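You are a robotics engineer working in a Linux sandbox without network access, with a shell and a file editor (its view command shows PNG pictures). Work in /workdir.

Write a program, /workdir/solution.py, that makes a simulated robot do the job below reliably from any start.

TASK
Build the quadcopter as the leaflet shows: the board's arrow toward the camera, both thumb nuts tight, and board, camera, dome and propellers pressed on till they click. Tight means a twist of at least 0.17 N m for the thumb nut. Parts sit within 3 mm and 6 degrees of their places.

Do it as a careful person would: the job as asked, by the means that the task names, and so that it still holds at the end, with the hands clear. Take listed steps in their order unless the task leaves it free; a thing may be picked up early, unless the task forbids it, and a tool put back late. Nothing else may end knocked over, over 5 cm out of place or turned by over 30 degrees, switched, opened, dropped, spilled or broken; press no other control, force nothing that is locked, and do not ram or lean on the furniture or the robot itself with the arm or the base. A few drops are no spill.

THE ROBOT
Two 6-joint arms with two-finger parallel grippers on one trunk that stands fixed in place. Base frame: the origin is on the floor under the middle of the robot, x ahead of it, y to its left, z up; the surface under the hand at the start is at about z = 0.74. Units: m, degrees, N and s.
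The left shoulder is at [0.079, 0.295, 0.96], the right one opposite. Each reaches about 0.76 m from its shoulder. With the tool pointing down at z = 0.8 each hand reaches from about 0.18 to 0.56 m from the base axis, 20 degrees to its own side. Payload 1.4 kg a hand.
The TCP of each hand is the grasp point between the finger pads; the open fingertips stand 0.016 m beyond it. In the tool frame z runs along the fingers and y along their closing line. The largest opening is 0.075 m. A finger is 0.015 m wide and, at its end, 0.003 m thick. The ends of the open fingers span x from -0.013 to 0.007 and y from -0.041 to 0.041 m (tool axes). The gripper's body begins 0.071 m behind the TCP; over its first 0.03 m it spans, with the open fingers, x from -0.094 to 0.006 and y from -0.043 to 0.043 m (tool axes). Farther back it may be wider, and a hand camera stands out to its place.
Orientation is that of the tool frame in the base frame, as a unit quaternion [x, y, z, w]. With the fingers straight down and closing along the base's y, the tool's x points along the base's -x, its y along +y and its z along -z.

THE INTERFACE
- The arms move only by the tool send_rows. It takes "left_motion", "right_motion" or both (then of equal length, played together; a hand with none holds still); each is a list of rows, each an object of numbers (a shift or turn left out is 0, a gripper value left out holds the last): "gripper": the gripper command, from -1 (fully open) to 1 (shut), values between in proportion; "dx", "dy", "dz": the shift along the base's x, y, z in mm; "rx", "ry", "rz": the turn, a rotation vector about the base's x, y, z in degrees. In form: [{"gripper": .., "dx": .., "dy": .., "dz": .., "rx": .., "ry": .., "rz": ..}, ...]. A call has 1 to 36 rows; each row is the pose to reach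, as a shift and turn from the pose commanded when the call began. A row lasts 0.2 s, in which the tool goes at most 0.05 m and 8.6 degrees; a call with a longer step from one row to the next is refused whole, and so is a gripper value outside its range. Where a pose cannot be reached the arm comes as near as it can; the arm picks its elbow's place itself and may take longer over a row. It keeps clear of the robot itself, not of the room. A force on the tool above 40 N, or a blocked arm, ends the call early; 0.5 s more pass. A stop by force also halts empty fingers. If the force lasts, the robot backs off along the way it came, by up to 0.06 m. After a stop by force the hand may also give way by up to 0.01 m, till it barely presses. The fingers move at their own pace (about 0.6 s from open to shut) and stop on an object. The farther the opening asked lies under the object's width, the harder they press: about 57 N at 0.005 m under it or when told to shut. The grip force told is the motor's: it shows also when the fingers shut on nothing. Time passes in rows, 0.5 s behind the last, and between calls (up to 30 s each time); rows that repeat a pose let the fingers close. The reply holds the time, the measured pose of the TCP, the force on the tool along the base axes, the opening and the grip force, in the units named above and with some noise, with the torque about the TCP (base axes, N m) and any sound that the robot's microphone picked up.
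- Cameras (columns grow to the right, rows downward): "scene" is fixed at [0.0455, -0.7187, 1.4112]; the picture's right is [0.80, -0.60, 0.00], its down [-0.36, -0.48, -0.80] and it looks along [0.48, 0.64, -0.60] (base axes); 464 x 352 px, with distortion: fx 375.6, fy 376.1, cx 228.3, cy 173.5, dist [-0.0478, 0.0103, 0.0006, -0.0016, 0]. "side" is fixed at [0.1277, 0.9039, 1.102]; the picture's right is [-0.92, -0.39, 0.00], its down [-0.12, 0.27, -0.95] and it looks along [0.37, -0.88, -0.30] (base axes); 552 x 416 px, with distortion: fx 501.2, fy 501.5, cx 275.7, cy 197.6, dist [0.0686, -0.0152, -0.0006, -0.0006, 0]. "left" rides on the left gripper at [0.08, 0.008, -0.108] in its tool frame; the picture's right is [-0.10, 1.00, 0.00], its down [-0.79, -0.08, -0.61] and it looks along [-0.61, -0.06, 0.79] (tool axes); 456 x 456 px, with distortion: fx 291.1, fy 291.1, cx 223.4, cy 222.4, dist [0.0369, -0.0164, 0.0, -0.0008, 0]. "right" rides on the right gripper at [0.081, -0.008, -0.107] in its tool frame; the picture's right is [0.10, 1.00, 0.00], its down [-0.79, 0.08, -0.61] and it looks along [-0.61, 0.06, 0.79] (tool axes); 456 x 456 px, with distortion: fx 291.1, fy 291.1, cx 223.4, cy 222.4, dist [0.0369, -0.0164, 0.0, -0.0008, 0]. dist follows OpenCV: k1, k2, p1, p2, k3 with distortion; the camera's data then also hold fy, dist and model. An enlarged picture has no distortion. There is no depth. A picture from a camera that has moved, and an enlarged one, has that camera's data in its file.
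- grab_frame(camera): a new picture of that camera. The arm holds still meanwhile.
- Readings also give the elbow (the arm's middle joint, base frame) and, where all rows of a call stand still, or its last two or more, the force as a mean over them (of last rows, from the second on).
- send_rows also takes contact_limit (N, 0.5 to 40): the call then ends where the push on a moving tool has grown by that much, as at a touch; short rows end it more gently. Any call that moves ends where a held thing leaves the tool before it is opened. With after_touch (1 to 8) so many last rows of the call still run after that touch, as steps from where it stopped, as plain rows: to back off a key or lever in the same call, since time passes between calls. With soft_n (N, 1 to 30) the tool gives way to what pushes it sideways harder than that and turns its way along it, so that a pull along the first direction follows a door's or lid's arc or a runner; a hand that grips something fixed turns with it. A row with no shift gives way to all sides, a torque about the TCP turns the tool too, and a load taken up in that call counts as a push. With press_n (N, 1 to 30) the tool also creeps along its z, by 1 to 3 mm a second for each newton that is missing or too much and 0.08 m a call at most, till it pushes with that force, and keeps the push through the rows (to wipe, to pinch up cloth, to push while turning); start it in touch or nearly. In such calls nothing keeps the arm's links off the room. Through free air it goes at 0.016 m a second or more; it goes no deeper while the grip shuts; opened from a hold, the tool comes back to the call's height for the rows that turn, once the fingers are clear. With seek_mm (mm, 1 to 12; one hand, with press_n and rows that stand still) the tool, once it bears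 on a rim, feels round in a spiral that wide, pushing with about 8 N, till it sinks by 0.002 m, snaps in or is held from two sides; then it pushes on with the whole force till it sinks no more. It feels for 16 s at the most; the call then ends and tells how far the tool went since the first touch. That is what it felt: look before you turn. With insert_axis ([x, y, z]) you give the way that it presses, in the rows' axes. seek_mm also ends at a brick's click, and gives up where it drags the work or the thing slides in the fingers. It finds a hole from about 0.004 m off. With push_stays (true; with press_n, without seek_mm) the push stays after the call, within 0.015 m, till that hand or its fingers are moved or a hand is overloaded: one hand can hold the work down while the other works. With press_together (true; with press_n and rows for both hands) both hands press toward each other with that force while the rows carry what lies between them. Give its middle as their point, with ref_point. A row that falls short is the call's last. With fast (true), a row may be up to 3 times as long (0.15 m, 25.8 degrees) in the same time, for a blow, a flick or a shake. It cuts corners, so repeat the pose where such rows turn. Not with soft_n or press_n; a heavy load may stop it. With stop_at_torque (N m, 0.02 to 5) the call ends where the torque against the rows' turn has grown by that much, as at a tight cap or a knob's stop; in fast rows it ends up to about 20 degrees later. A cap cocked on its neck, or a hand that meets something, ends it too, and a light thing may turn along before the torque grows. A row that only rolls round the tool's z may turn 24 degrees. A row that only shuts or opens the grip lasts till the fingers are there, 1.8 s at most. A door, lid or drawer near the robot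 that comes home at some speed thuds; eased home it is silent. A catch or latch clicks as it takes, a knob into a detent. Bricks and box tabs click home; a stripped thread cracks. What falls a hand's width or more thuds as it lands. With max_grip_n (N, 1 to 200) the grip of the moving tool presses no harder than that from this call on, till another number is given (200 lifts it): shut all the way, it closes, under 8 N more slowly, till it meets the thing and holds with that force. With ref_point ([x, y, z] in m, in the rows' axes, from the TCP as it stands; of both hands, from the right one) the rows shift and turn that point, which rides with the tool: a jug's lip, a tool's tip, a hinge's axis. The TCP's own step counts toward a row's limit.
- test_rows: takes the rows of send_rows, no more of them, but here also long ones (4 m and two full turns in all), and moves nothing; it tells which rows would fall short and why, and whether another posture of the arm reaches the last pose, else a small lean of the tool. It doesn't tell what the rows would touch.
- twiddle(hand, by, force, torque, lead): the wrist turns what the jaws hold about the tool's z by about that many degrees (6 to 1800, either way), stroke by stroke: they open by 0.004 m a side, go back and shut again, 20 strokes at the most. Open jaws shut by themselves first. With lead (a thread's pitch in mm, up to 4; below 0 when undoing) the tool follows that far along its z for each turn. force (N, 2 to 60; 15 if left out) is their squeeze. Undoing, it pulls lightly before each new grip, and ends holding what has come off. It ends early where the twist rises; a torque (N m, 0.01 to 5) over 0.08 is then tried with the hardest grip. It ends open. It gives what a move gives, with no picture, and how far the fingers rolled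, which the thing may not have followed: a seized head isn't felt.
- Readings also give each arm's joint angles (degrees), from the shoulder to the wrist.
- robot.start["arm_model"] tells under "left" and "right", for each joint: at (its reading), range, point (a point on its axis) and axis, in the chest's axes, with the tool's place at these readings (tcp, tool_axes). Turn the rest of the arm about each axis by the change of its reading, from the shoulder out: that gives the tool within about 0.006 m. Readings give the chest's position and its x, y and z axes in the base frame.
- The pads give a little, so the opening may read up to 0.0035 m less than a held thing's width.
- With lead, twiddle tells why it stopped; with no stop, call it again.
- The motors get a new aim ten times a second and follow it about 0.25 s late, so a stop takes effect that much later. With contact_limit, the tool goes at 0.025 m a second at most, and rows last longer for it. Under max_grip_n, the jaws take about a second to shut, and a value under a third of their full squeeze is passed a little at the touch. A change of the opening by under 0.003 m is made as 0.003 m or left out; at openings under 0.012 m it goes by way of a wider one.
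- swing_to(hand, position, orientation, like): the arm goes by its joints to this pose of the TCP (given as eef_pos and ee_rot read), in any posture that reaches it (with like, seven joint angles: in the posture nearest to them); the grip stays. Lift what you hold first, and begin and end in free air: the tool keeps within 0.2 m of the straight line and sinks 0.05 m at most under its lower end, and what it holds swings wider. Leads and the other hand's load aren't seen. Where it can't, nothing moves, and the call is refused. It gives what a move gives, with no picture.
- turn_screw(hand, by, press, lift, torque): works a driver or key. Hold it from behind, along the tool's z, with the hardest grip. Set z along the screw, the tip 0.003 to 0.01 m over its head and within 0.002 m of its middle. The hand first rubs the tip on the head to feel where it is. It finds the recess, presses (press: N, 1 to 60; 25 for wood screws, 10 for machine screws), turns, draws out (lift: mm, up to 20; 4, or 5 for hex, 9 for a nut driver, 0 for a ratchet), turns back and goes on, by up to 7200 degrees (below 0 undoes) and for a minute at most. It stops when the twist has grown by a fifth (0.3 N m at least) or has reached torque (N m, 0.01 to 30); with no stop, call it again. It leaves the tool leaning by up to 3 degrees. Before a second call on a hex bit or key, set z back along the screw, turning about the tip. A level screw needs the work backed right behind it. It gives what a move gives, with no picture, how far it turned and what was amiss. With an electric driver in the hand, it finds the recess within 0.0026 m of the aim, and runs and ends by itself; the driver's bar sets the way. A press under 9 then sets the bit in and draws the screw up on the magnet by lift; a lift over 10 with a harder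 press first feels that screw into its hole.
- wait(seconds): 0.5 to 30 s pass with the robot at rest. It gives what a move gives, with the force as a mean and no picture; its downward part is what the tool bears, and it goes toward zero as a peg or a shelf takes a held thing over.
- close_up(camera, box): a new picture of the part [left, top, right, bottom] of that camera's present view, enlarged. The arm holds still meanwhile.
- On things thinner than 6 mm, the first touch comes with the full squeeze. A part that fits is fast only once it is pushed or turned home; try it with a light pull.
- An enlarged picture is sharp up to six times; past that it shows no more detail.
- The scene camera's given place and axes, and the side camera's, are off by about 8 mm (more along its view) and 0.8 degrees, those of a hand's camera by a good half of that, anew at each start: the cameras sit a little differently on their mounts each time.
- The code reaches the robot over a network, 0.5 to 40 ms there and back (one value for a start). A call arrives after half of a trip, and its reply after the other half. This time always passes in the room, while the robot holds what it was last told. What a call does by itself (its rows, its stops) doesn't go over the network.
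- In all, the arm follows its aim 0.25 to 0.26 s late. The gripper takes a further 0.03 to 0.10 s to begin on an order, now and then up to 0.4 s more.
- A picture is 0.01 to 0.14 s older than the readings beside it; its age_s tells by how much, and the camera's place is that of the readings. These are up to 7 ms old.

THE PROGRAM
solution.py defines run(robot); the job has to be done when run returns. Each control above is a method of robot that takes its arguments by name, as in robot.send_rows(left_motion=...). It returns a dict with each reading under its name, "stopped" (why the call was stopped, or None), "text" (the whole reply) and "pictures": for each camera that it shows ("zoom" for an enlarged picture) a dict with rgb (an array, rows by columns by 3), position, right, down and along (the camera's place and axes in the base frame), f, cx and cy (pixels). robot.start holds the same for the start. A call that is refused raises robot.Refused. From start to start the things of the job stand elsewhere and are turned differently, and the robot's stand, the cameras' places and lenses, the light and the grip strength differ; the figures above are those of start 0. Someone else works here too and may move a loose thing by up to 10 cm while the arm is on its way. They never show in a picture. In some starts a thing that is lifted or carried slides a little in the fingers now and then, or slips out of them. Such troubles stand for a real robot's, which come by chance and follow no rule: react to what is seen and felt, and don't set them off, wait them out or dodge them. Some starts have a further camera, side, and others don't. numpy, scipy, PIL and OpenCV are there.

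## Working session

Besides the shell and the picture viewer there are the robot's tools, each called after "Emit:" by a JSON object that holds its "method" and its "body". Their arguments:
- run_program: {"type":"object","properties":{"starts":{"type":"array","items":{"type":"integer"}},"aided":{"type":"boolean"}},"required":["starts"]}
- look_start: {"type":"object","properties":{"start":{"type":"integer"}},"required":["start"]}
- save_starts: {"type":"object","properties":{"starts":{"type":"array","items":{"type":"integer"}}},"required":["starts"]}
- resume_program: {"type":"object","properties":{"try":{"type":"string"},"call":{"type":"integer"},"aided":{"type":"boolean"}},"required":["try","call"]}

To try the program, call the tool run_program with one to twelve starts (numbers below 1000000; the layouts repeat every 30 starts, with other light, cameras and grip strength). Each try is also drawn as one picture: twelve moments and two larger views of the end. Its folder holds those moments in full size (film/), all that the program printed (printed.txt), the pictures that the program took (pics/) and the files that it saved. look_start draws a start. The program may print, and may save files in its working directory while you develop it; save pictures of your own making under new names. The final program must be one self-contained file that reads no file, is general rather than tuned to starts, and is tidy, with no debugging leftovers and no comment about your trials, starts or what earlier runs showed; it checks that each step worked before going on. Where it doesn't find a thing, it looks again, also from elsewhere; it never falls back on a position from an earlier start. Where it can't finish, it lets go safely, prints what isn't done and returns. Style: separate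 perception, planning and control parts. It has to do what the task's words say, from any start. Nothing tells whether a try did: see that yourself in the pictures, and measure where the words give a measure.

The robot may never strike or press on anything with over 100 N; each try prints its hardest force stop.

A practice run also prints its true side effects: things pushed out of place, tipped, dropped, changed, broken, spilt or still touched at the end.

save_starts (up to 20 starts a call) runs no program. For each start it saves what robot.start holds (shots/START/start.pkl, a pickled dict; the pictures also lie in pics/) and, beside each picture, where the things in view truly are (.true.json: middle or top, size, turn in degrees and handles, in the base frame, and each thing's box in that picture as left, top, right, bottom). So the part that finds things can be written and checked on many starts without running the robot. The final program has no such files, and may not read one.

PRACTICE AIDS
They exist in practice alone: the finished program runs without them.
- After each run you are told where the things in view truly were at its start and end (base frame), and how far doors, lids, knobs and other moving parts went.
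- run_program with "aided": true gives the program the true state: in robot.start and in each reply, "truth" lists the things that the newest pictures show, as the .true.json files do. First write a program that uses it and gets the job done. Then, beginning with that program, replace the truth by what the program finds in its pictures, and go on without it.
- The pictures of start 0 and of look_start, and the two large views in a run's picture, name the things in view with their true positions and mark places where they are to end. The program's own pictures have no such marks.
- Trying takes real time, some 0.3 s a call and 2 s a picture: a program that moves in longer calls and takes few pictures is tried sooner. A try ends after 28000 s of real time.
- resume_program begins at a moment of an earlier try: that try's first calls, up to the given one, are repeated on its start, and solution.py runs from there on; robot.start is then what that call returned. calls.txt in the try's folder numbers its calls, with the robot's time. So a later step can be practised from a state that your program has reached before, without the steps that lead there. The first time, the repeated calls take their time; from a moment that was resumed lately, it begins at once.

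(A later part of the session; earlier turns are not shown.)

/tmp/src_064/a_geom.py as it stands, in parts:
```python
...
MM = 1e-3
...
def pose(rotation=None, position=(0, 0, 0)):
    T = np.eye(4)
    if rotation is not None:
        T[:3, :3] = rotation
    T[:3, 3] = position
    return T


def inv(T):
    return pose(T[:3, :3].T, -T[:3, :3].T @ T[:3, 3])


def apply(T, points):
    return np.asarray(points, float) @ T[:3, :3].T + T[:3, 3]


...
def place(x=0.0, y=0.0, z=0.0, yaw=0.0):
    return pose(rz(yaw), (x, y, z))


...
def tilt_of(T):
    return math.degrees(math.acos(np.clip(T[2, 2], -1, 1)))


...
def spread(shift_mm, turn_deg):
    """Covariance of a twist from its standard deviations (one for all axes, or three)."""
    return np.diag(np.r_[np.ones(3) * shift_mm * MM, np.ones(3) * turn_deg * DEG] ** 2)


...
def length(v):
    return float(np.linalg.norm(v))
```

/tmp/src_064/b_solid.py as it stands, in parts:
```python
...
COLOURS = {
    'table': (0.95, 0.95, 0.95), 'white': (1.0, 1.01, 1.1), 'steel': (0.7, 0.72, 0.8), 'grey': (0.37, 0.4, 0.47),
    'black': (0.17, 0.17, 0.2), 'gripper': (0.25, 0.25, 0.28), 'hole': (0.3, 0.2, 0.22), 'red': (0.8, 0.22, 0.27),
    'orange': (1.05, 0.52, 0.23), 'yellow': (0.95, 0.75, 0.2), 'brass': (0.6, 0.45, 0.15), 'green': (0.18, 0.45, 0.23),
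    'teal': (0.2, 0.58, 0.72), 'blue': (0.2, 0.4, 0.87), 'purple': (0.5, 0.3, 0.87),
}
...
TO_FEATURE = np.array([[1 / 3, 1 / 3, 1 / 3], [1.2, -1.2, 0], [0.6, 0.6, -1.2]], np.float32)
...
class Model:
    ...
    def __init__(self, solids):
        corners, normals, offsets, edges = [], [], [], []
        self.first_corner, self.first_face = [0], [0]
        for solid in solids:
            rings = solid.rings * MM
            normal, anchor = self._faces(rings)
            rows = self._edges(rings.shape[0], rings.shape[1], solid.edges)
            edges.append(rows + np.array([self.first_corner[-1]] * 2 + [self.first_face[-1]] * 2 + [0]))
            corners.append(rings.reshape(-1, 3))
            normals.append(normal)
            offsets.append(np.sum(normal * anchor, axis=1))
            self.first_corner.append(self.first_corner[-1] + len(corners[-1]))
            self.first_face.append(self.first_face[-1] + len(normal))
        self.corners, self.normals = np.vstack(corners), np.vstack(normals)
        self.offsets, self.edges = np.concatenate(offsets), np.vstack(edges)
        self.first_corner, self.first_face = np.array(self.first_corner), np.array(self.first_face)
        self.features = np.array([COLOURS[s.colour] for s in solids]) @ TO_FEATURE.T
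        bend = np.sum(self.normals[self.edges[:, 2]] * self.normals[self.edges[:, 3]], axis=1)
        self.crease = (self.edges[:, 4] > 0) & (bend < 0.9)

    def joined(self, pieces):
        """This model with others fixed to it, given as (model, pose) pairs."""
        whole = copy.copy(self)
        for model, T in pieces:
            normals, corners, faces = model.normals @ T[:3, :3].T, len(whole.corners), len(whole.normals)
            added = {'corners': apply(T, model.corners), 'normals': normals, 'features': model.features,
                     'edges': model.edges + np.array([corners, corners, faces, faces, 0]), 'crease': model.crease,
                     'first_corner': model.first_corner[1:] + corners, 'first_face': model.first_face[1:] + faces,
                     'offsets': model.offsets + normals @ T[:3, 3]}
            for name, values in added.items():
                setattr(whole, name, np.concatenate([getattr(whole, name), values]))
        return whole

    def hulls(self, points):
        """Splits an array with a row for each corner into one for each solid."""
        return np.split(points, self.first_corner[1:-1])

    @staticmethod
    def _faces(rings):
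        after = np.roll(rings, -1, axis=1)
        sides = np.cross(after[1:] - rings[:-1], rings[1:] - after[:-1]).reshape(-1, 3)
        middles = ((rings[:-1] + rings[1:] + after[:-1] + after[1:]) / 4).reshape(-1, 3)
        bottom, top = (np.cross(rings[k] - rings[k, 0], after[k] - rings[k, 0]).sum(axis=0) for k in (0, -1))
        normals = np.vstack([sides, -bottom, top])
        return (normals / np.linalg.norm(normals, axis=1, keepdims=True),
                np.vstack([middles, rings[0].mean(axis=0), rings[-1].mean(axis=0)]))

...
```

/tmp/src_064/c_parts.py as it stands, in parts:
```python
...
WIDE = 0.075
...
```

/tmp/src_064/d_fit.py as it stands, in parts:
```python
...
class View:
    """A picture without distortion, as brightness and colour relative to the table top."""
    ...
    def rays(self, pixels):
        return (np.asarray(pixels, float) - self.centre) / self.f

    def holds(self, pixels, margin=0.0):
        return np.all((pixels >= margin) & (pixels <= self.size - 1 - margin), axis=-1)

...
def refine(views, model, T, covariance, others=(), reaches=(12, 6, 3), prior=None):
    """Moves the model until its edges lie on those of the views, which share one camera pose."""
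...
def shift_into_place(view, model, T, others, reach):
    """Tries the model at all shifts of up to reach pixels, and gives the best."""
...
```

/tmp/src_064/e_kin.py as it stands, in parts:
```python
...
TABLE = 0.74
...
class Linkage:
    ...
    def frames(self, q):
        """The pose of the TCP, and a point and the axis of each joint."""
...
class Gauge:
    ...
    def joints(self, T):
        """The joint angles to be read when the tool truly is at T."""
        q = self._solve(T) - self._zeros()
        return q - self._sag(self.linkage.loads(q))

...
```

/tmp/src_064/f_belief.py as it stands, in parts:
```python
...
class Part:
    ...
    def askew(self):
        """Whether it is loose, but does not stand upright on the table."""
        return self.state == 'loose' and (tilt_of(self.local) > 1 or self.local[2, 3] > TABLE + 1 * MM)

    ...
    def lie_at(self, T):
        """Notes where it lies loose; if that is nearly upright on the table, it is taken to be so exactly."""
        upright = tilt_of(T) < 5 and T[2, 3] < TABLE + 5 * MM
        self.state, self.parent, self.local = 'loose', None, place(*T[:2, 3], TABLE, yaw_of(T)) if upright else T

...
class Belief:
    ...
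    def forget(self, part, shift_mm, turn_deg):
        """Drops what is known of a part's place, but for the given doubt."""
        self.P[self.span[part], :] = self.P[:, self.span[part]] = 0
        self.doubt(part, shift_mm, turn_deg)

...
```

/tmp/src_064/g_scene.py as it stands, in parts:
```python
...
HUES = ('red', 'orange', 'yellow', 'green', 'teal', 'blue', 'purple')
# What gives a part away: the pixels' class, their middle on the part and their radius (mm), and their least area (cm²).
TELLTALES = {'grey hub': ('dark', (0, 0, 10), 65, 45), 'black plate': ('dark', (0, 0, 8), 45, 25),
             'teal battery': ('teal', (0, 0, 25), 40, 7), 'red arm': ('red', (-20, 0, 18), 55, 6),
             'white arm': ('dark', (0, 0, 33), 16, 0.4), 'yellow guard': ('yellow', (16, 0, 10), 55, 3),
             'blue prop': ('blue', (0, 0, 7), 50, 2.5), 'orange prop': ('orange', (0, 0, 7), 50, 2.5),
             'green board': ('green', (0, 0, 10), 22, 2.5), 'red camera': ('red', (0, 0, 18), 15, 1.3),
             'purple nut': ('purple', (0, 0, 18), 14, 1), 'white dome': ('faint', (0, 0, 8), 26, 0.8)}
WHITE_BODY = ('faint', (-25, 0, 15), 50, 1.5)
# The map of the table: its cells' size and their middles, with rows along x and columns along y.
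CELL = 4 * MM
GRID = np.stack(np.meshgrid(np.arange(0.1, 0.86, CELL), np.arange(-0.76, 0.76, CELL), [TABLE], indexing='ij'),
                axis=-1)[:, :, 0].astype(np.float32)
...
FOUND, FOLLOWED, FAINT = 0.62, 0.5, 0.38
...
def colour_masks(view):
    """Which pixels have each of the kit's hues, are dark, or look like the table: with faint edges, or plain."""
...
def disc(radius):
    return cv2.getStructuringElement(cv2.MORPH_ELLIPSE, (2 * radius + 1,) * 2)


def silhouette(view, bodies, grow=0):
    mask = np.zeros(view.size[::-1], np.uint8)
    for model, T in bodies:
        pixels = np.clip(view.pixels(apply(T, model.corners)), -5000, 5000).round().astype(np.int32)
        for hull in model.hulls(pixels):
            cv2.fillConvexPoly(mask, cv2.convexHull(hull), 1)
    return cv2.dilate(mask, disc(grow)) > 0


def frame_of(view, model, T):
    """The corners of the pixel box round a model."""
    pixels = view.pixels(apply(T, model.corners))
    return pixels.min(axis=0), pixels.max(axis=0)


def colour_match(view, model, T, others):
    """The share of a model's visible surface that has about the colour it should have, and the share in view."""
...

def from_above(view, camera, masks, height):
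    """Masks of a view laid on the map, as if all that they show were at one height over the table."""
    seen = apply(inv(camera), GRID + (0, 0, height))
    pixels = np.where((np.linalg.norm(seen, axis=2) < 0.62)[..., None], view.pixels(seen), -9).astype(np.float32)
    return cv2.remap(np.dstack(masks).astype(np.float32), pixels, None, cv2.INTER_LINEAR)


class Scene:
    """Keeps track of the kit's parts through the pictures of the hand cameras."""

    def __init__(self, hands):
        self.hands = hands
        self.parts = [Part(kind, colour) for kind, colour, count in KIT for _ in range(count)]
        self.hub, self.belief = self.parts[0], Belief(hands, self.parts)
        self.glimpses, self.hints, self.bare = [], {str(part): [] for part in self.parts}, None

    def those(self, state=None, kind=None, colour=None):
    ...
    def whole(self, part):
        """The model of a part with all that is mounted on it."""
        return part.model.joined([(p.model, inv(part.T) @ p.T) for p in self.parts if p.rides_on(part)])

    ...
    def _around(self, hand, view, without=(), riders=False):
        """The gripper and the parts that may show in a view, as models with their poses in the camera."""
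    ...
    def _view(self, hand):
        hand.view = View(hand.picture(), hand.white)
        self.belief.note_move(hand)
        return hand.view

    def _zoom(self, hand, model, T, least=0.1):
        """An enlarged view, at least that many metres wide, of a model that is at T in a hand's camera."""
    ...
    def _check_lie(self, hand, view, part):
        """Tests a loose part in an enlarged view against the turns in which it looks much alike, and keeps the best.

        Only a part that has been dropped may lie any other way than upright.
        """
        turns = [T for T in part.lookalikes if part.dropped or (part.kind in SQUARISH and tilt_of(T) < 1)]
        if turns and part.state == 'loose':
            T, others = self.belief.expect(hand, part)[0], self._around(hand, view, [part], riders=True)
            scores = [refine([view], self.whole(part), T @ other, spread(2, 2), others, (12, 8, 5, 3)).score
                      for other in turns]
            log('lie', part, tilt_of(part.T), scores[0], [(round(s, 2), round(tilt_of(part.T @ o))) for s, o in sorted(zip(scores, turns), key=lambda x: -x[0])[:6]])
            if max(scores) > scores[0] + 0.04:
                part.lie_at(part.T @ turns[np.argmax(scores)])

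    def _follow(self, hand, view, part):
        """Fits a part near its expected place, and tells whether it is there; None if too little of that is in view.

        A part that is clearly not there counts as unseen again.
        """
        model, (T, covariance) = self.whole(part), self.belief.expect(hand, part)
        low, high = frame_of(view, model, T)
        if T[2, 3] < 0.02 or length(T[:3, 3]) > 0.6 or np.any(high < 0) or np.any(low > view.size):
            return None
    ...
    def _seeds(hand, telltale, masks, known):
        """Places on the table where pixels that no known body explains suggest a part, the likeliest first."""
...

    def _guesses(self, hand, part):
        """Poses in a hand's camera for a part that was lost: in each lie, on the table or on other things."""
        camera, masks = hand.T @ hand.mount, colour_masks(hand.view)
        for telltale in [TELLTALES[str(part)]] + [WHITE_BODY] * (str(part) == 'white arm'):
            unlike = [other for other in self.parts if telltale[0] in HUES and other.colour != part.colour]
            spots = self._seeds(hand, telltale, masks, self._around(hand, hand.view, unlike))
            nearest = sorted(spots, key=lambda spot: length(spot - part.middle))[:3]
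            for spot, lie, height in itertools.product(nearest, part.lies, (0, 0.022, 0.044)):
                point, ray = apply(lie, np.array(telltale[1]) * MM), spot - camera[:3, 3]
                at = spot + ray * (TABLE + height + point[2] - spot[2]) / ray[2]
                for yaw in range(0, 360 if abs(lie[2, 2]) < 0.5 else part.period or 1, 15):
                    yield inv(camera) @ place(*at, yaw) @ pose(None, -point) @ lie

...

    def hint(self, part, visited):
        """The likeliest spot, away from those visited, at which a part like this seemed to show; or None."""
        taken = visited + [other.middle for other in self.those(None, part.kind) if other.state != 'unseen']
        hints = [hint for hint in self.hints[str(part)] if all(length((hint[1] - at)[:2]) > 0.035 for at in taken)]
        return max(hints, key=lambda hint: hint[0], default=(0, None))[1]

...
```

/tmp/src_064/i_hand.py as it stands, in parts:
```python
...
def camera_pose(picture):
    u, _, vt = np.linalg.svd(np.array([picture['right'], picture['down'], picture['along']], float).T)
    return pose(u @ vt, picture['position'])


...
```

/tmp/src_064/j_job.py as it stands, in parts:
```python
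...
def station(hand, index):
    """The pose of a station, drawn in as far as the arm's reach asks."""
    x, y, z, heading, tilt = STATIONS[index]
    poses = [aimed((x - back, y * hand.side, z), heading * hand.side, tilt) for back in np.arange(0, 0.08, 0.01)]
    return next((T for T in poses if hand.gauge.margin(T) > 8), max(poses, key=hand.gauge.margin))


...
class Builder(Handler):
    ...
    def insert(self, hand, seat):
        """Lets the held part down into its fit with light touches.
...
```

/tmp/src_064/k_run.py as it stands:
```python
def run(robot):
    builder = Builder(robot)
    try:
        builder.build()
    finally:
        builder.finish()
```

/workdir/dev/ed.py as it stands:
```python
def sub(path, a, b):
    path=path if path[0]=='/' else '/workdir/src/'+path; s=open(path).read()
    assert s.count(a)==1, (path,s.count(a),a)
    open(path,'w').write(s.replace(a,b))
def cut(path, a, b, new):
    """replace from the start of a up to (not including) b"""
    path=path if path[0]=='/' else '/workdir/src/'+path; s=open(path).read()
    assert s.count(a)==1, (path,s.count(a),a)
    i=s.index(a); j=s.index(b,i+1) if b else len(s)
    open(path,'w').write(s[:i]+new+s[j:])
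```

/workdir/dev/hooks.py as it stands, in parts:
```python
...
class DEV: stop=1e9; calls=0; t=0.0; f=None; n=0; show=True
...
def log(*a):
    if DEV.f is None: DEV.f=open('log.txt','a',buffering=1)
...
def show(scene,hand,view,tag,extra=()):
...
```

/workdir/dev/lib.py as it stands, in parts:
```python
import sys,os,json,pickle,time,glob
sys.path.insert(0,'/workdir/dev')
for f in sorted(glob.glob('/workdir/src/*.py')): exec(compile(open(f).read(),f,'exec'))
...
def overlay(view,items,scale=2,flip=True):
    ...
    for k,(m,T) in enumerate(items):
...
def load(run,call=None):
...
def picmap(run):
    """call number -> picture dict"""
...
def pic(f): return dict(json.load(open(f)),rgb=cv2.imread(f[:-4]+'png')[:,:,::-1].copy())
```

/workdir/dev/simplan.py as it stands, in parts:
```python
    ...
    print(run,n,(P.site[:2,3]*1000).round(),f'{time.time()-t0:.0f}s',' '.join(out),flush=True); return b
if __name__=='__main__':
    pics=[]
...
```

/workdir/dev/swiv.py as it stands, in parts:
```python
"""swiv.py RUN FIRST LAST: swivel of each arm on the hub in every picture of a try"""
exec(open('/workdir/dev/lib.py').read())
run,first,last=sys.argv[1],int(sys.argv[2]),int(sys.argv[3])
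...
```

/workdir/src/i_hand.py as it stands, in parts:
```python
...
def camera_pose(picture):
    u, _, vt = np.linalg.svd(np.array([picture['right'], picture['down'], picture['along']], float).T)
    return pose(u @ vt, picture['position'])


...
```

```bash
cd /workdir; cat > /tmp/e1.py <<'EOF'
import sys; sys.path.insert(0,'/workdir/dev')
from ed import *
sub('b_solid.py',"""        self.features = np.array([COLOURS[s.colour] for s in solids]) @ TO_FEATURE.T
""","""        self.colours = np.array([solid.colour for solid in solids])
        self.features = np.array([COLOURS[colour] for colour in self.colours]) @ TO_FEATURE.T
""")
sub('b_solid.py',"""'offsets': model.offsets + normals @ T[:3, 3]}""","""'offsets': model.offsets + normals @ T[:3, 3], 'colours': model.colours}""")
cut('g_scene.py',"def silhouette(","def frame_of",'''def silhouette(view, bodies, grow=0, colours=COLOURS):
    """The pixels that some bodies cover with their solids of some colours."""
    mask = np.zeros(view.size[::-1], np.uint8)
    for model, T in bodies:
        pixels = np.clip(view.pixels(apply(T, model.corners)), -5000, 5000).round().astype(np.int32)
        for hull, colour in zip(model.hulls(pixels), model.colours):
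            if colour in colours:
                cv2.fillConvexPoly(mask, cv2.convexHull(hull), 1)
    return cv2.dilate(mask, disc(grow)) > 0


''')
cut('g_scene.py',"    def _guesses(","    def hint(",'''    def _suspects(self, hand, part):
        """Spots over the bare table at which a lost part may show, the nearest first, each with its point there."""
        view, known, found = hand.view, self._around(hand, hand.view), []
        masks, covered = colour_masks(view), silhouette(view, known).astype(np.uint8)
        masks['faint'] = masks['faint'] & ~silhouette(view, known, 5) | masks['table'] & (cv2.erode(covered, disc(2)) > 0)
        for name, point, radius, least in [TELLTALES[str(part)]] + [WHITE_BODY] * (str(part) == 'white arm'):
            signs = masks[name] & ~silhouette(view, known, 2, SHOWING_AS.get(name, [name]))
            spots = self._seeds(hand, (name, point, radius, least / 2), {name: signs, 'table': True}, known[:1])
            cells = np.rint((spots[:, :2] - GRID[0, 0, :2]) / CELL).astype(int)
            found += [(spot, np.array(point) * MM) for spot in spots[self.bare[tuple(cells.T)]]]
        return sorted(found, key=lambda suspect: length(suspect[0] - part.middle))

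    def _guesses(self, hand, part, spot, point):
        """Poses in a hand's camera with a part's point seen at a spot: in each lie, on the table or on other things."""
        camera = hand.T @ hand.mount
        for lie, height in itertools.product(part.lies, (0, 0.022, 0.044)):
            turned, ray = apply(lie, point), spot - camera[:3, 3]
            at = spot + ray * (TABLE + height + turned[2] - spot[2]) / ray[2]
            for yaw in range(0, 360 if abs(lie[2, 2]) < 0.5 else part.period or 1, 15):
                yield inv(camera) @ place(*at, yaw) @ pose(None, -turned) @ lie

    def find_askew(self, hand, part):
        """Searches a hand's last view for a lost part that may have fallen over, or onto other things."""
        view, model, others = hand.view, part.model, self._around(hand, hand.view)
        for spot, point in self._suspects(hand, part)[:4]:
            trials = [shift_into_place(view, model, T, others[:1], 0.03 * view.f / T[2, 3])
                      for T in self._guesses(hand, part, spot, point) if T[2, 3] > 0.05]
            fits = [refine([view], model, trial.T, spread(8, 15), others, (10, 6, 4, 3))
                    for trial in sorted(trials, key=lambda trial: -trial.score * trial.count ** 0.5)[:14]]
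            log('askew?', part, spot * 100, len(trials), [(round(fit.score, 2), round(fit.count), np.round(colour_match(view, model, fit.T, others), 1).tolist()) for fit in sorted(fits, key=lambda f: -f.score)[:4]])
            fits = [fit for fit in fits if fit.score > FOLLOWED and fit.count > 8
                    and min(colour_match(view, model, fit.T, others)) > 0.55]
            if fits and self._confirm_askew(hand, part, sorted(fits, key=evidence)[::-1][:6], others):
                return

    def _confirm_askew(self, hand, part, fits, others):
        """Tests some fits of a lost part in an enlarged picture, and keeps the best if it rests on something."""
        model, zoom = part.model, self._zoom(hand, part.model, fits[0].T)

        def best(starts):
            return max((refine([zoom], model, T, spread(8, 10), others, (16, 12, 8, 5, 3)) for T in starts), key=evidence)

        fit = best(fit.T for fit in fits)
        fit = best(fit.T @ other for other in part.lookalikes)
        T = hand.T @ hand.mount @ fit.T
        log('askew', part, fit.score, fit.count, T[:3, 3] * 100, tilt_of(T), (apply(T, model.corners)[:, 2].min() - TABLE) / MM)
        show(self, hand, zoom, 'askew', [(model, fit.T)])
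        if fit.score > 0.66 and fit.count > 40 and -8 * MM < apply(T, model.corners)[:, 2].min() - TABLE < 0.06:
            part.lie_at(T)
            part.sought = False
            self.belief.forget(part, 4, 4)
        return part.state == 'loose'

''')
sub('g_scene.py',"""# The map of the table:""","""# The colours that show as dark or as faint.
SHOWING_AS = {'dark': ('black', 'grey', 'gripper', 'hole', 'steel'), 'faint': ('white', 'steel')}
# The map of the table:""")
sub('g_scene.py',"def from_above(",'''def evidence(fit):
    """By how much the edges that a fit has found outweigh those that it has missed."""
    return (fit.score - FOLLOWED) * fit.count


def from_above(''')
EOF
python3 /tmp/e1.py
cat > dev/askew.py <<'EOF'
"""offline bench for find_askew on stored pictures"""
exec(open('/workdir/dev/lib.py').read())
class Fake:
    Refused=KeyError
    def __init__(s,pm): s.pm=pm
    def wait(s,**k): raise KeyError
    def grab_frame(s,camera): return {'pictures':{camera:s.p}}
    def close_up(s,camera,box):
        l,t,r,b=box; k=456/(r-l)
        v=View(s.p,(1,1,1)); im=cv2.resize(v.rgb[t:b,l:r],(456,456),interpolation=cv2.INTER_CUBIC)
        z=dict(s.p,rgb=im,f=v.f*k,cx=(v.centre[0]-l+.5)*k-.5,cy=(v.centre[1]-t+.5)*k-.5,dist=0)
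        for c in (s.c+1,s.c+2):
            if c in s.pm and 'zoom' in s.pm[c] and s.real:
                q=pic(s.pm[c]); w=View(q,(1,1,1))
                if np.allclose(q['position'],s.p['position'],atol=1e-3) and w.holds(w.pixels(np.r_[v.rays(np.array([(l+r)/2,(t+b)/2])),1.]),150): z=q; print('   (real zoom)'); break
        return {'pictures':{'zoom':z}}
def bench(run,call,name,n=3,at=None,real=True):
    b=load(run,call); sc=b.scene; pm=picmap(run); f=Fake(pm); f.real=real; ims=[]
    p=min((q for q in sc.parts if str(q)==name),key=lambda q:0 if at is None else length(q.T[:2,3]-at))
    for c in [c for c in pm if c>call and 'zoom' not in pm[c]][:n]:
        f.p,f.c=pic(pm[c]),c; h=[h for h in b.hands if h.name in os.path.basename(pm[c])][0]
        for g in b.hands: g.robot=f; g.held=None; g.opening=WIDE; g.read=g.linkage.frames(g.gauge.joints(station(g,0)))[0]
        h.read=camera_pose(f.p)@inv(h.told_mount); h.swaying=False
        if p.state=='held': p.local=place(*(at if at is not None else h.T[:2,3]),TABLE); p.parent=None
        elif at is not None: p.local=place(*at,TABLE)
        p.state='unseen'; p.dropped=True; DEV.calls=c
        v=sc._view(h); t=time.time(); sc.find_askew(h,p); print('>>',run,c,p.state,p.T[:3,3]*100,round(tilt_of(p.T)),f'{time.time()-t:.1f}s')
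        items=[(p.model,inv(h.T@h.mount)@p.T)] if p.state=='loose' else []
        im=overlay(v,items+[],2)
        if items:
            q=(911-2*v.pixels(apply(inv(h.T@h.mount),p.middle))).astype(int).clip(128,912-128); im=im[q[1]-128:q[1]+128,q[0]-128:q[0]+128]
        im=cv2.resize(im,(256,256),interpolation=cv2.INTER_AREA); cv2.putText(im,f'{run[-3:]} {c}',(3,14),0,.5,(0,0,255)); ims.append(im)
    return ims
CASES=[('064_start230',129,'red camera',3,(.31,-.04)),('064_start237',639,'black plate',3,(.39,-.04)),('064_start238',1467,'teal battery',3,(.35,0)),
('064_start243',380,'green board',3,(.36,.02)),('064_start261',1722,'white dome',3,(.49,.30)),('064_start235',1518,'white dome',9,(.445,.018)),('064_start232',565,'red camera',3,(.37,.02)),('064_start229',162,'red camera',3,(.31,-.06))]
if __name__=='__main__':
    ims=[]
    for k in (map(int,sys.argv[1:]) if sys.argv[1:] else range(len(CASES))): ims+=bench(*CASES[k][:4],np.array(CASES[k][4]))
    while len(ims)%6: ims.append(0*ims[0])
    cv2.imwrite('/workdir/v/askew.png',np.vstack([np.hstack(ims[k:k+6]) for k in range(0,len(ims),6)]))
EOF
python3 dev/askew.py 2>&1 | cut -c1-210 | grep -v "askew? .* \[\]" | tail -100
```

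```text
>> 064_start237 645 loose [40.37 -7.85 76.77] 20 0.8s
649 0s askew? black plate [41.2 -8.4 74.8] 72 [(0.89, 87, [1.0, 1.0]), (0.89, 86, [1.0, 1.0]), (0.86, 151, [1.0, 1.0]), (0.86, 150, [1.0, 1.0])]
   (real zoom)
649 0s askew black plate 0.80 480.80 [40.35 -7.79 76.81] 20.00 12.52
>> 064_start237 649 loose [40.35 -7.79 76.81] 20 0.9s
1470 0s askew? teal battery [35.2  0.8 76.5] 144 [(0.93, 74, [0.8, 1.0]), (0.92, 73, [0.8, 1.0]), (0.87, 48, [0.8, 1.0]), (0.79, 82, [0.8, 1.0])]
1470 0s askew teal battery 0.60 275.00 [34.99 -0.98 77.97] 22.09 32.93
>> 064_start238 1470 unseen [35.  0. 74.] 0 0.7s
1474 0s askew? teal battery [35.2 -1.2 76.5] 144 [(0.94, 81, [1.0, 1.0]), (0.94, 80, [1.0, 1.0]), (0.94, 80, [1.0, 1.0]), (0.94, 79, [1.0, 1.0])]
1474 0s askew teal battery 0.70 330.00 [35.17 -0.75 77.57] 22.36 29.32
>> 064_start238 1474 loose [35.17 -0.75 77.57] 22 0.7s
1478 0s askew? teal battery [36.   0.8 76.5] 144 [(0.76, 50, [0.7, 1.0]), (0.75, 90, [0.8, 1.0]), (0.75, 81, [0.8, 1.0]), (0.72, 83, [0.8, 1.0])]
1478 0s askew teal battery 0.60 183.00 [35.35  0.17 80.31] 161.32 28.72
>> 064_start238 1478 unseen [35.  0. 74.] 0 0.8s
383 0s askew? green board [38.8 -0.8 75. ] 432 [(0.94, 11, [1.0, 0.4]), (0.94, 10, [1.0, 0.4]), (0.93, 10, [1.0, 0.3]), (0.91, 39, [0.9, 1.0])]
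383 0s askew green board 0.45 162.00 [38.94 -0.22 76.21] 172.44 7.66
>> 064_start243 383 unseen [36.  2. 74.] 0 1.0s
387 0s askew? green board [38.8  0.  75. ] 432 [(0.91, 11, [0.9, 0.4]), (0.88, 13, [0.9, 0.4]), (0.86, 8, [1.0, 0.4]), (0.82, 39, [0.9, 1.0])]
387 0s askew green board 0.53 140.60 [38.98 -0.32 76.46] 173.27 10.44
>> 064_start243 387 unseen [36.  2. 74.] 0 0.9s
391 0s askew? green board [39.2 -0.4 75. ] 432 [(0.81, 25, [1.0, 1.0]), (0.81, 10, [1.0, 0.3]), (0.55, 30, [0.8, 1.0]), (0.54, 30, [0.9, 1.0])]
391 0s askew green board 0.46 121.00 [39.05 -0.14 76.06] 174.83 7.81
>> 064_start243 391 unseen [36.  2. 74.] 0 0.9s
1723 0s askew? white dome [49.6 29.2 74.8] 78 [(0.88, 8, [1.0, 1.0]), (0.82, 9, [1.0, 1.0]), (0.76, 10, [1.0, 1.0]), (0.73, 10, [1.0, 1.0])]
1723 0s askew white dome 0.62 44.00 [49.53 30.52 76.06] 90.50 3.41
1723 0s askew? white dome [43.6 11.6 74.8] 78 [(0.78, 21, [0.5, 0.9]), (0.7, 21, [0.5, 0.9]), (0.67, 21, [0.7, 0.7]), (0.66, 20, [0.5, 0.9])]
   (real zoom)
1723 0s askew white dome 0.37 69.40 [44.55 12.22 78.62] 152.81 26.51
1723 0s askew? white dome [50.   4.  74.8] 78 [(0.66, 3, [0.8, 0.6]), (0.66, 17, [0.7, 0.8]), (0.64, 15, [0.7, 0.9]), (0.6, 7, [0.6, 0.5])]
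1723 0s askew white dome 0.32 43.20 [48.39  7.97 77.21] 172.25 14.60
>> 064_start261 1723 unseen [49. 30. 74.] 0 1.0s
1728 0s askew? white dome [51.6 32.8 74.8] 78 [(0.62, 15, [0.9, 1.0]), (0.56, 15, [0.9, 1.0]), (0.56, 15, [0.9, 1.0]), (0.51, 21, [0.9, 1.0])]
1728 0s askew white dome 0.27 58.00 [49.04 28.38 76.02] 95.49 2.04
1728 0s askew? white dome [45.6 43.2 74.8] 78 [(0.68, 11, [0.0, 0.9]), (0.65, 8, [0.0, 0.9]), (0.52, 15, [0.0, 1.0]), (0.51, 19, [0.1, 1.0])]
1728 0s askew? white dome [59.2 44.  74.8] 78 [(0.62, 8, [0.1, 1.0]), (0.61, 8, [0.1, 1.0]), (0.55, 11, [0.0, 1.0]), (0.55, 10, [0.0, 1.0])]
1728 0s askew? white dome [33.2 43.6 74.8] 78 [(0.68, 13, [1.0, 1.0]), (0.64, 20, [0.2, 1.0]), (0.64, 21, [0.2, 1.0]), (0.58, 14, [0.7, 1.0])]
1728 0s askew white dome 0.37 64.40 [34.02 41.91 75.54] 14.47 11.12
>> 064_start261 1728 unseen [49. 30. 74.] 0 1.0s
1733 0s askew? white dome [50.  29.6 74.8] 78 [(0.78, 13, [1.0, 1.0]), (0.74, 15, [1.0, 1.0]), (0.65, 16, [1.0, 1.0]), (0.64, 14, [1.0, 1.0])]
1733 0s askew white dome 0.57 62.00 [49.67 30.54 75.73] 90.50 0.17
>> 064_start261 1733 unseen [49. 30. 74.] 0 0.3s
1521 0s askew? white dome [45.2  2.8 74.8] 78 [(0.69, 6, [0.1, 0.2]), (0.54, 13, [0.7, 0.9]), (0.48, 12, [0.4, 1.0]), (0.47, 23, [0.5, 1.0])]
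1521 0s askew white dome 0.39 34.20 [41.49  5.96 76.56] 88.11 8.58
1521 0s askew? white dome [48.8  4.8 74.8] 78 [(0.98, 1, [0.3, 0.0]), (0.52, 23, [0.8, 1.0]), (0.46, 27, [0.8, 1.0]), (0.45, 22, [0.1, 0.9])]
1521 0s askew white dome 0.24 61.20 [46.82  8.9  81.08] 80.04 54.07
1521 0s askew? white dome [38.   7.2 74.8] 78 [(0.59, 17, [0.2, 1.0]), (0.58, 17, [0.2, 1.0]), (0.51, 15, [0.2, 0.9]), (0.44, 15, [0.2, 0.9])]
1521 0s askew? white dome [47.6 11.2 74.8] 78 [(0.64, 23, [0.3, 1.0]), (0.61, 25, [0.5, 0.9]), (0.58, 11, [0.5, 0.6]), (0.58, 28, [0.8, 1.0])]
1521 0s askew white dome 0.34 53.60 [44.78 11.47 81.12] 78.59 54.50
>> 064_start235 1521 unseen [44.5  1.8 74. ] 0 1.5s
1527 0s askew? white dome [47.2  4.4 74.8] 78 [(0.61, 12, [0.1, 1.0]), (0.6, 14, [0.8, 1.0]), (0.6, 6, [0.7, 0.7]), (0.54, 15, [0.2, 1.0])]
1527 0s askew white dome 0.36 39.00 [43.41  5.8  76.  ] 108.46 0.07
1527 0s askew? white dome [44.4 -2.4 74.8] 78 [(0.67, 8, [0.0, 0.3]), (0.61, 8, [0.2, 0.3]), (0.49, 14, [0.6, 0.9]), (0.47, 26, [0.4, 1.0])]
1527 0s askew? white dome [41.2  7.2 74.8] 78 [(0.83, 3, [0.4, 0.4]), (0.74, 11, [0.6, 1.0]), (0.71, 10, [0.6, 0.6]), (0.69, 14, [0.0, 1.0])]
1527 0s askew white dome 0.70 33.80 [41.62  3.46 76.92] 77.15 12.63
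1527 0s askew? white dome [50.4  8.8 74.8] 78 [(0.69, 4, [0.0, 0.4]), (0.67, 21, [0.9, 1.0]), (0.63, 17, [0.8, 1.0]), (0.61, 25, [0.9, 1.0])]
1527 0s askew white dome 0.34 59.00 [48.61  7.72 78.82] 158.82 28.90
>> 064_start235 1527 unseen [44.5  1.8 74. ] 0 1.8s
1533 0s askew? white dome [46.8  4.  74.8] 78 [(0.61, 12, [0.7, 0.8]), (0.5, 21, [0.9, 1.0]), (0.5, 20, [0.5, 1.0]), (0.5, 14, [0.1, 1.0])]
1533 0s askew white dome 0.35 27.20 [42.18  6.43 75.65] 98.91 -2.11
1533 0s askew? white dome [41.2  7.2 74.8] 78 [(0.61, 12, [0.8, 0.8]), (0.59, 16, [0.8, 1.0]), (0.59, 15, [0.8, 1.0]), (0.54, 5, [0.4, 0.4])]
1533 0s askew white dome 0.54 51.80 [39.71  4.36 77.84] 78.41 21.68
1533 0s askew? white dome [43.6 10.4 74.8] 78 [(0.63, 19, [1.0, 1.0]), (0.61, 28, [0.9, 1.0]), (0.59, 28, [0.8, 1.0]), (0.58, 27, [0.8, 1.0])]
1533 0s askew white dome 0.32 61.20 [44.38 10.48 79.76] 144.72 37.57
1533 0s askew? white dome [50.8  8.4 74.8] 78 [(0.66, 19, [0.8, 1.0]), (0.64, 19, [0.9, 1.0]), (0.62, 18, [0.8, 1.0]), (0.62, 18, [0.8, 1.0])]
1533 0s askew white dome 0.31 79.60 [47.1   6.51 80.16] 90.26 44.57
>> 064_start235 1533 unseen [44.5  1.8 74. ] 0 1.8s
1538 0s askew? white dome [43.6 10.4 74.8] 78 [(0.74, 31, [0.6, 1.0]), (0.73, 30, [0.6, 1.0]), (0.71, 16, [0.7, 0.9]), (0.6, 7, [0.7, 0.8])]
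1538 0s askew white dome 0.33 44.80 [45.83 11.33 77.39] 159.85 14.77
1538 0s askew? white dome [38.   7.6 74.8] 78 [(0.6, 25, [0.1, 1.0]), (0.57, 26, [0.1, 1.0]), (0.55, 30, [0.1, 1.0]), (0.53, 28, [0.1, 1.0])]
>> 064_start235 1538 unseen [44.5  1.8 74. ] 0 0.7s
1544 0s askew? white dome [ 70.8 -31.6  74.8] 78 [(0.63, 9, [0.6, 1.0]), (0.63, 11, [0.8, 1.0]), (0.6, 10, [0.7, 1.0]), (0.6, 10, [1.0, 1.0])]
1544 0s askew white dome 0.30 36.40 [ 70.77 -32.42  77.49] 23.86 27.99
>> 064_start235 1544 unseen [44.5  1.8 74. ] 0 0.4s
>> 064_start235 1548 unseen [44.5  1.8 74. ] 0 0.0s
>> 064_start235 1553 unseen [44.5  1.8 74. ] 0 0.0s
1557 0s askew? white dome [37.6  8.4 74.8] 78 [(0.7, 9, [0.0, 0.6]), (0.64, 9, [0.0, 0.6]), (0.58, 12, [0.0, 0.6]), (0.58, 11, [0.0, 0.6])]
1557 0s askew? white dome [49.2 12.4 74.8] 78 [(0.77, 14, [0.1, 0.7]), (0.74, 17, [0.4, 0.9]), (0.68, 10, [0.5, 0.9]), (0.63, 25, [0.3, 1.0])]
1557 0s askew white dome 0.21 63.00 [47.72 14.4  81.26] 84.01 55.61
>> 064_start235 1557 unseen [44.5  1.8 74. ] 0 0.6s
1561 0s askew? white dome [44.8  1.6 74.8] 78 [(0.65, 4, [0.4, 0.6]), (0.38, 10, [0.4, 1.0]), (0.29, 12, [0.0, 1.0]), (0.26, 14, [0.0, 0.9])]
1561 0s askew? white dome [50.4  4.  74.8] 78 [(0.79, 2, [0.8, 0.8]), (0.72, 3, [0.9, 0.8]), (0.7, 16, [0.7, 1.0]), (0.69, 15, [0.6, 1.0])]
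1561 0s askew white dome 0.37 59.60 [47.54  8.58 80.  ] 171.75 42.40
1561 0s askew? white dome [40.   7.6 74.8] 78 [(0.76, 5, [0.2, 0.4]), (0.58, 22, [0.0, 1.0]), (0.56, 17, [0.1, 1.0]), (0.55, 9, [0.2, 0.7])]
1561 0s askew? white dome [46.  -5.6 74.8] 78 [(0.99, 2, [1.0, 0.2]), (0.97, 1, [0.0, 0.0]), (0.76, 1, [1.0, 0.3]), (0.53, 2, [1.0, 0.3])]
>> 064_start235 1561 unseen [44.5  1.8 74. ] 0 1.1s
569 0s askew? red camera [38.   2.4 75.8] 432 [(0.74, 43, [0.8, 0.9]), (0.74, 53, [0.8, 1.0]), (0.73, 48, [0.8, 0.9]), (0.73, 46, [0.8, 0.9])]
   (real zoom)
569 0s askew red camera 0.78 223.40 [37.05  2.05 75.99] 89.73 10.95
>> 064_start232 569 loose [37.05  2.05 75.99] 90 1.4s
572 0s askew? red camera [38.4  2.8 75.8] 432 [(0.73, 43, [0.8, 0.8]), (0.73, 38, [0.8, 0.9]), (0.71, 53, [0.8, 1.0]), (0.7, 36, [0.8, 0.9])]
   (real zoom)
572 0s askew red camera 0.76 225.20 [37.14  2.18 76.01] 89.75 11.09
>> 064_start232 572 loose [37.14  2.18 76.01] 90 1.4s
577 0s askew? red camera [38.   2.  75.8] 432 [(0.82, 52, [0.8, 1.0]), (0.82, 50, [0.8, 1.0]), (0.8, 56, [0.8, 1.0]), (0.8, 53, [0.8, 1.0])]
   (real zoom)
577 0s askew red camera 0.84 220.00 [36.9   2.03 75.98] 89.84 10.84
>> 064_start232 577 loose [36.9   2.03 75.98] 90 1.2s
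>> 064_start229 165 unseen [31. -6. 74.] 0 0.0s
>> 064_start229 168 unseen [31. -6. 74.] 0 0.0s
>> 064_start229 170 unseen [31. -6. 74.] 0 0.0s
```

View /workdir/v/askew.png

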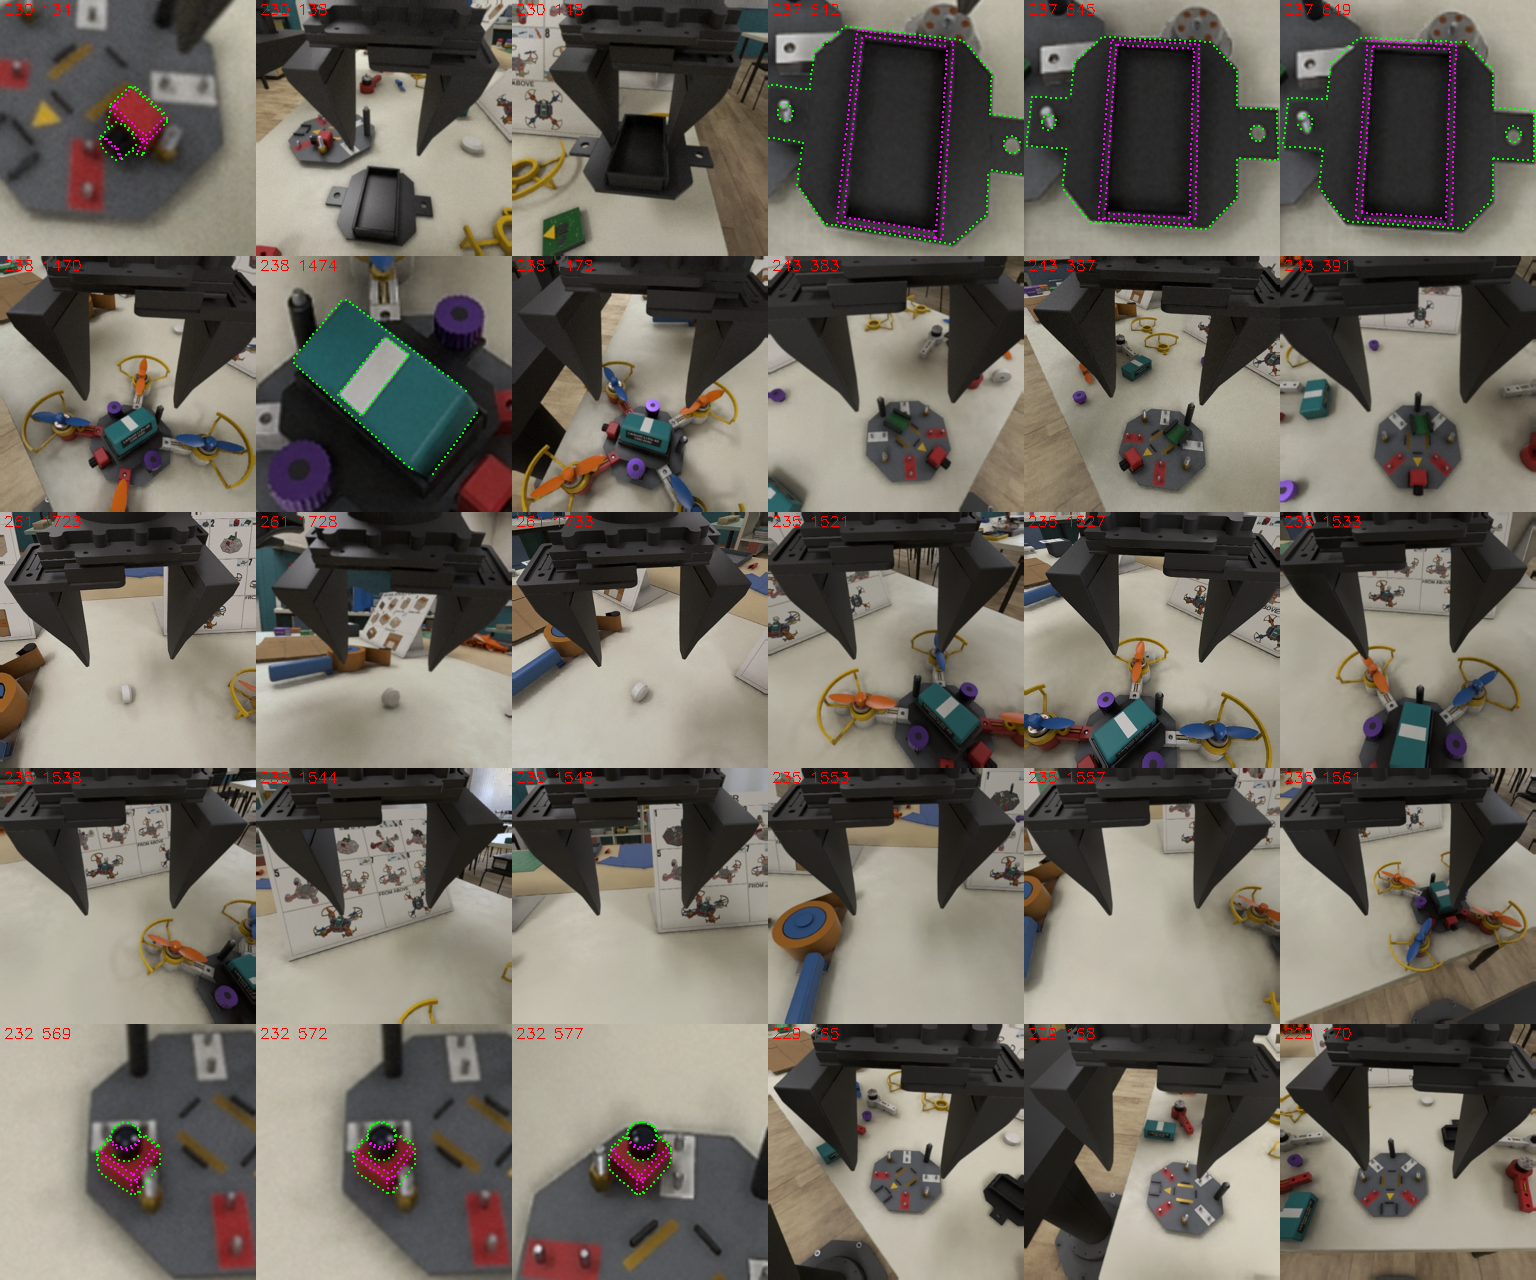

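```bash
cd /workdir; cat > /tmp/e2.py <<'EOF'
import sys; sys.path.insert(0,'/workdir/dev')
from ed import *
sub('b_solid.py',"""    @staticmethod
    def _faces(rings):""",'''    def gap(self, other, T):
        """About how far another model, at a pose in this one's frame, is from touching it; negative if it sinks in."""
        return min(np.maximum.reduceat(apply(at, b.corners) @ a.normals.T - a.offsets, a.first_face[:-1], axis=1).min()
                   for a, b, at in ((self, other, T), (other, self, inv(T))))

    @staticmethod
    def _faces(rings):''')
cut('g_scene.py',"        T = hand.T @ hand.mount @ fit.T\n        log('askew', part","    def hint(",'''        T = hand.T @ hand.mount @ fit.T
        gap = min([apply(T, model.corners)[:, 2].min() - TABLE] + [model.gap(body, inv(fit.T) @ at) for body, at in others])
        log('askew', part, fit.score, fit.count, T[:3, 3] * 100, tilt_of(T), gap / MM)
        show(self, hand, zoom, 'askew', [(model, fit.T)])
        if fit.score > (FOLLOWED if part.colour in HUES else FOUND) and fit.count > 30 and abs(gap) < 7 * MM:
            part.lie_at(T)
            part.sought = False
            self.belief.forget(part, 4, 4)
        return part.state == 'loose'

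''')
cut('g_scene.py',"            scores = [refine([view], self.whole(part), T @ other","    def _follow(",'''            fits = [refine([view], self.whole(part), T @ other, spread(2, 2), others, (12, 8, 5, 3)) for other in turns]
            scores = [evidence(fit) / max(fits[0].count, 1) for fit in fits]
            log('lie', part, tilt_of(part.T), fits[0].score, scores[0], [(round(s, 2), round(f.score, 2), round(tilt_of(part.T @ o))) for s, f, o in sorted(zip(scores, fits, turns), key=lambda x: -x[0])[:6]])
            if max(scores) > scores[0] + 0.04:
                part.lie_at(part.T @ turns[np.argmax(scores)])

''')
EOF
python3 /tmp/e2.py; python3 dev/askew.py 2>&1 | cut -c1-150 | grep -E " askew |>>" | awk '/askew/{print $3,$4,$5,$6,$7,$(NF-1),$NF; next} {print}' | paste -sd' ' | sed 's/>> /\n>> /g' | cut -c1-260; grep -h " lie " runs/064_*/log.txt | grep -E "plate|battery|board|nut|prop" | awk '{k=$4$5; if(c[k]++<4) print}' | cut -c1-170
```

```text
askew red camera 0.71 195.60 90.09 0.21 
>> 064_start230 134 loose [36.12 -6.35 76.2 ] 90 1.2s 
>> 064_start230 138 unseen [31. -4. 74.] 0 0.6s 
>> 064_start230 148 unseen [31. -4. 74.] 0 0.0s askew black plate 0.80 463.80 19.84 -0.42 
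>> 064_start237 642 loose [40.27 -7.69 76.77] 20 0.8s askew black plate 0.80 481.60 19.66 -1.35 
>> 064_start237 645 loose [40.37 -7.85 76.77] 20 0.8s askew black plate 0.80 480.80 20.00 -0.99 
>> 064_start237 649 loose [40.35 -7.79 76.81] 20 0.9s askew teal battery 0.60 275.00 22.09 -0.69 
>> 064_start238 1470 loose [34.99 -0.98 77.97] 22 0.7s askew teal battery 0.70 330.00 22.36 1.16 
>> 064_start238 1474 loose [35.17 -0.75 77.57] 22 0.7s askew teal battery 0.60 183.00 161.32 -0.09 
>> 064_start238 1478 loose [35.35  0.17 80.31] 161 0.7s askew green board 0.45 162.00 172.44 -2.34 
>> 064_start243 383 unseen [36.  2. 74.] 0 0.9s askew green board 0.53 140.60 173.27 -0.07 
>> 064_start243 387 loose [38.98 -0.32 76.46] 173 0.9s askew green board 0.46 121.00 174.83 -2.19 
>> 064_start243 391 unseen [36.  2. 74.] 0 0.9s askew white dome 0.62 44.00 90.50 3.41 askew white dome 0.37 69.40 152.81 -6.10 askew white dome 0.32 43.20 172.25 2.88 
>> 064_start261 1723 unseen [49. 30. 74.] 0 0.9s askew white dome 0.27 58.00 95.49 2.04 askew white dome 0.37 64.40 14.47 11.12 
>> 064_start261 1728 unseen [49. 30. 74.] 0 0.9s askew white dome 0.57 62.00 90.50 0.17 
>> 064_start261 1733 unseen [49. 30. 74.] 0 0.3s askew white dome 0.39 34.20 88.11 -7.76 askew white dome 0.24 61.20 80.04 4.84 askew white dome 0.34 53.60 78.59 5.21 
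>> 064_start235 1521 unseen [44.5  1.8 74. ] 0 1.4s askew white dome 0.36 39.00 108.46 -6.23 askew white dome 0.70 33.80 77.15 -8.00 askew white dome 0.34 59.00 158.82 -3.84 
>> 064_start235 1527 unseen [44.5  1.8 74. ] 0 1.5s askew white dome 0.35 27.20 98.91 -8.55 askew white dome 0.54 51.80 78.41 -1.92 askew white dome 0.32 61.20 144.72 -0.74 askew white dome 0.31 79.60 90.26 1.28 
>> 064_start235 1533 unseen [44.5  1.8 74. ] 0 1.8s askew white dome 0.33 44.80 159.85 -1.14 
>> 064_start235 1538 unseen [44.5  1.8 74. ] 0 0.6s askew white dome 0.30 36.40 23.86 27.99 
>> 064_start235 1544 unseen [44.5  1.8 74. ] 0 0.3s 
>> 064_start235 1548 unseen [44.5  1.8 74. ] 0 0.0s 
>> 064_start235 1553 unseen [44.5  1.8 74. ] 0 0.0s askew white dome 0.21 63.00 84.01 5.37 
>> 064_start235 1557 unseen [44.5  1.8 74. ] 0 0.5s askew white dome 0.37 59.60 171.75 -4.82 
>> 064_start235 1561 unseen [44.5  1.8 74. ] 0 1.0s askew red camera 0.78 223.40 89.73 0.95 
>> 064_start232 569 loose [37.05  2.05 75.99] 90 1.3s askew red camera 0.76 225.20 89.75 0.91 
>> 064_start232 572 loose [37.14  2.18 76.01] 90 1.2s askew red camera 0.84 220.00 89.84 0.82 
>> 064_start232 577 loose [36.9   2.03 75.98] 90 1.1s 
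>> 064_start229 165 unseen [31. -6. 74.] 0 0.0s 
>> 064_start229 168 unseen [31. -6. 74.] 0 0.0s 
>> 064_start229 170 unseen [31. -6. 74.] 0 0.0s
59 45s lie green board 0.00 0.84 [(0.84, 0), (0.74, 0), (0.58, 0), (0.58, 0)]
91 82s lie green board 0.00 0.87 [(0.87, 0), (0.74, 0), (0.62, 0), (0.6, 0)]
93 84s lie green board 0.00 0.88 [(0.88, 0), (0.76, 0), (0.65, 0), (0.59, 0)]
31 17s lie green board 0.00 0.89 [(0.89, 0), (0.75, 0), (0.61, 0), (0.6, 0)]
183 180s lie purple nut 0.00 0.81 [(0.81, 0), (0.81, 0), (0.81, 0), (0.8, 0), (0.63, 180), (0.63, 180)]
218 214s lie black plate 0.00 0.85 [(0.94, 180), (0.94, 180), (0.86, 0), (0.85, 0)]
85 74s lie black plate 0.00 0.83 [(0.83, 0), (0.83, 0), (0.79, 180), (0.79, 180)]
88 77s lie black plate 0.00 0.82 [(0.83, 180), (0.83, 180), (0.82, 0), (0.81, 0)]
90 78s lie black plate 0.00 0.82 [(0.82, 0), (0.82, 0), (0.49, 180), (0.48, 180)]
1217 1192s lie orange prop 179.75 0.77 [(0.77, 180), (0.77, 180), (0.62, 0), (0.62, 0), (0.37, 90), (0.35, 90)]
1219 1193s lie orange prop 178.70 0.72 [(0.72, 179), (0.71, 179), (0.56, 1), (0.56, 1), (0.33, 89), (0.32, 89)]
1242 1212s lie orange prop 179.73 0.75 [(0.75, 180), (0.75, 180), (0.61, 0), (0.61, 0), (0.35, 90), (0.26, 90)]
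1244 1214s lie orange prop 179.05 0.71 [(0.72, 179), (0.71, 179), (0.56, 1), (0.54, 1), (0.31, 89), (0.31, 89)]
119 105s lie purple nut 0.00 0.84 [(0.84, 0), (0.84, 0), (0.84, 0), (0.84, 0), (0.64, 180), (0.64, 180)]
122 107s lie purple nut 0.00 0.84 [(0.84, 0), (0.84, 0), (0.84, 0), (0.84, 0), (0.3, 90), (0.3, 90)]
124 109s lie purple nut 0.00 0.85 [(0.85, 0), (0.85, 0), (0.85, 0), (0.85, 0), (0.33, 90), (0.32, 90)]
325 305s lie teal battery 0.00 0.88 [(0.88, 0), (0.88, 0), (0.87, 180), (0.87, 180), (0.67, 90), (0.67, 90)]
329 309s lie teal battery 0.00 0.83 [(0.83, 0), (0.83, 0), (0.82, 180), (0.82, 180), (0.46, 90), (0.46, 90)]
331 310s lie teal battery 0.00 0.82 [(0.84, 180), (0.84, 180), (0.83, 0), (0.82, 0), (0.25, 90), (0.25, 90)]
264 277s lie teal battery 0.00 0.84 [(0.84, 0), (0.83, 180), (0.83, 180), (0.82, 0), (0.69, 90), (0.69, 90)]
603 604s SETBACK the black plate does not lie as planned
1591 1613s SETBACK the teal battery does not lie as planned
242 229s SETBACK the blue prop does not lie as planned
267 256s SETBACK the blue prop does not lie as planned
270 258s SETBACK the blue prop does not lie as planned
1387 1410s SETBACK the orange prop does not lie as planned
1393 1423s SETBACK the orange prop does not lie as planned
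1399 1436s SETBACK the orange prop does not lie as planned
```

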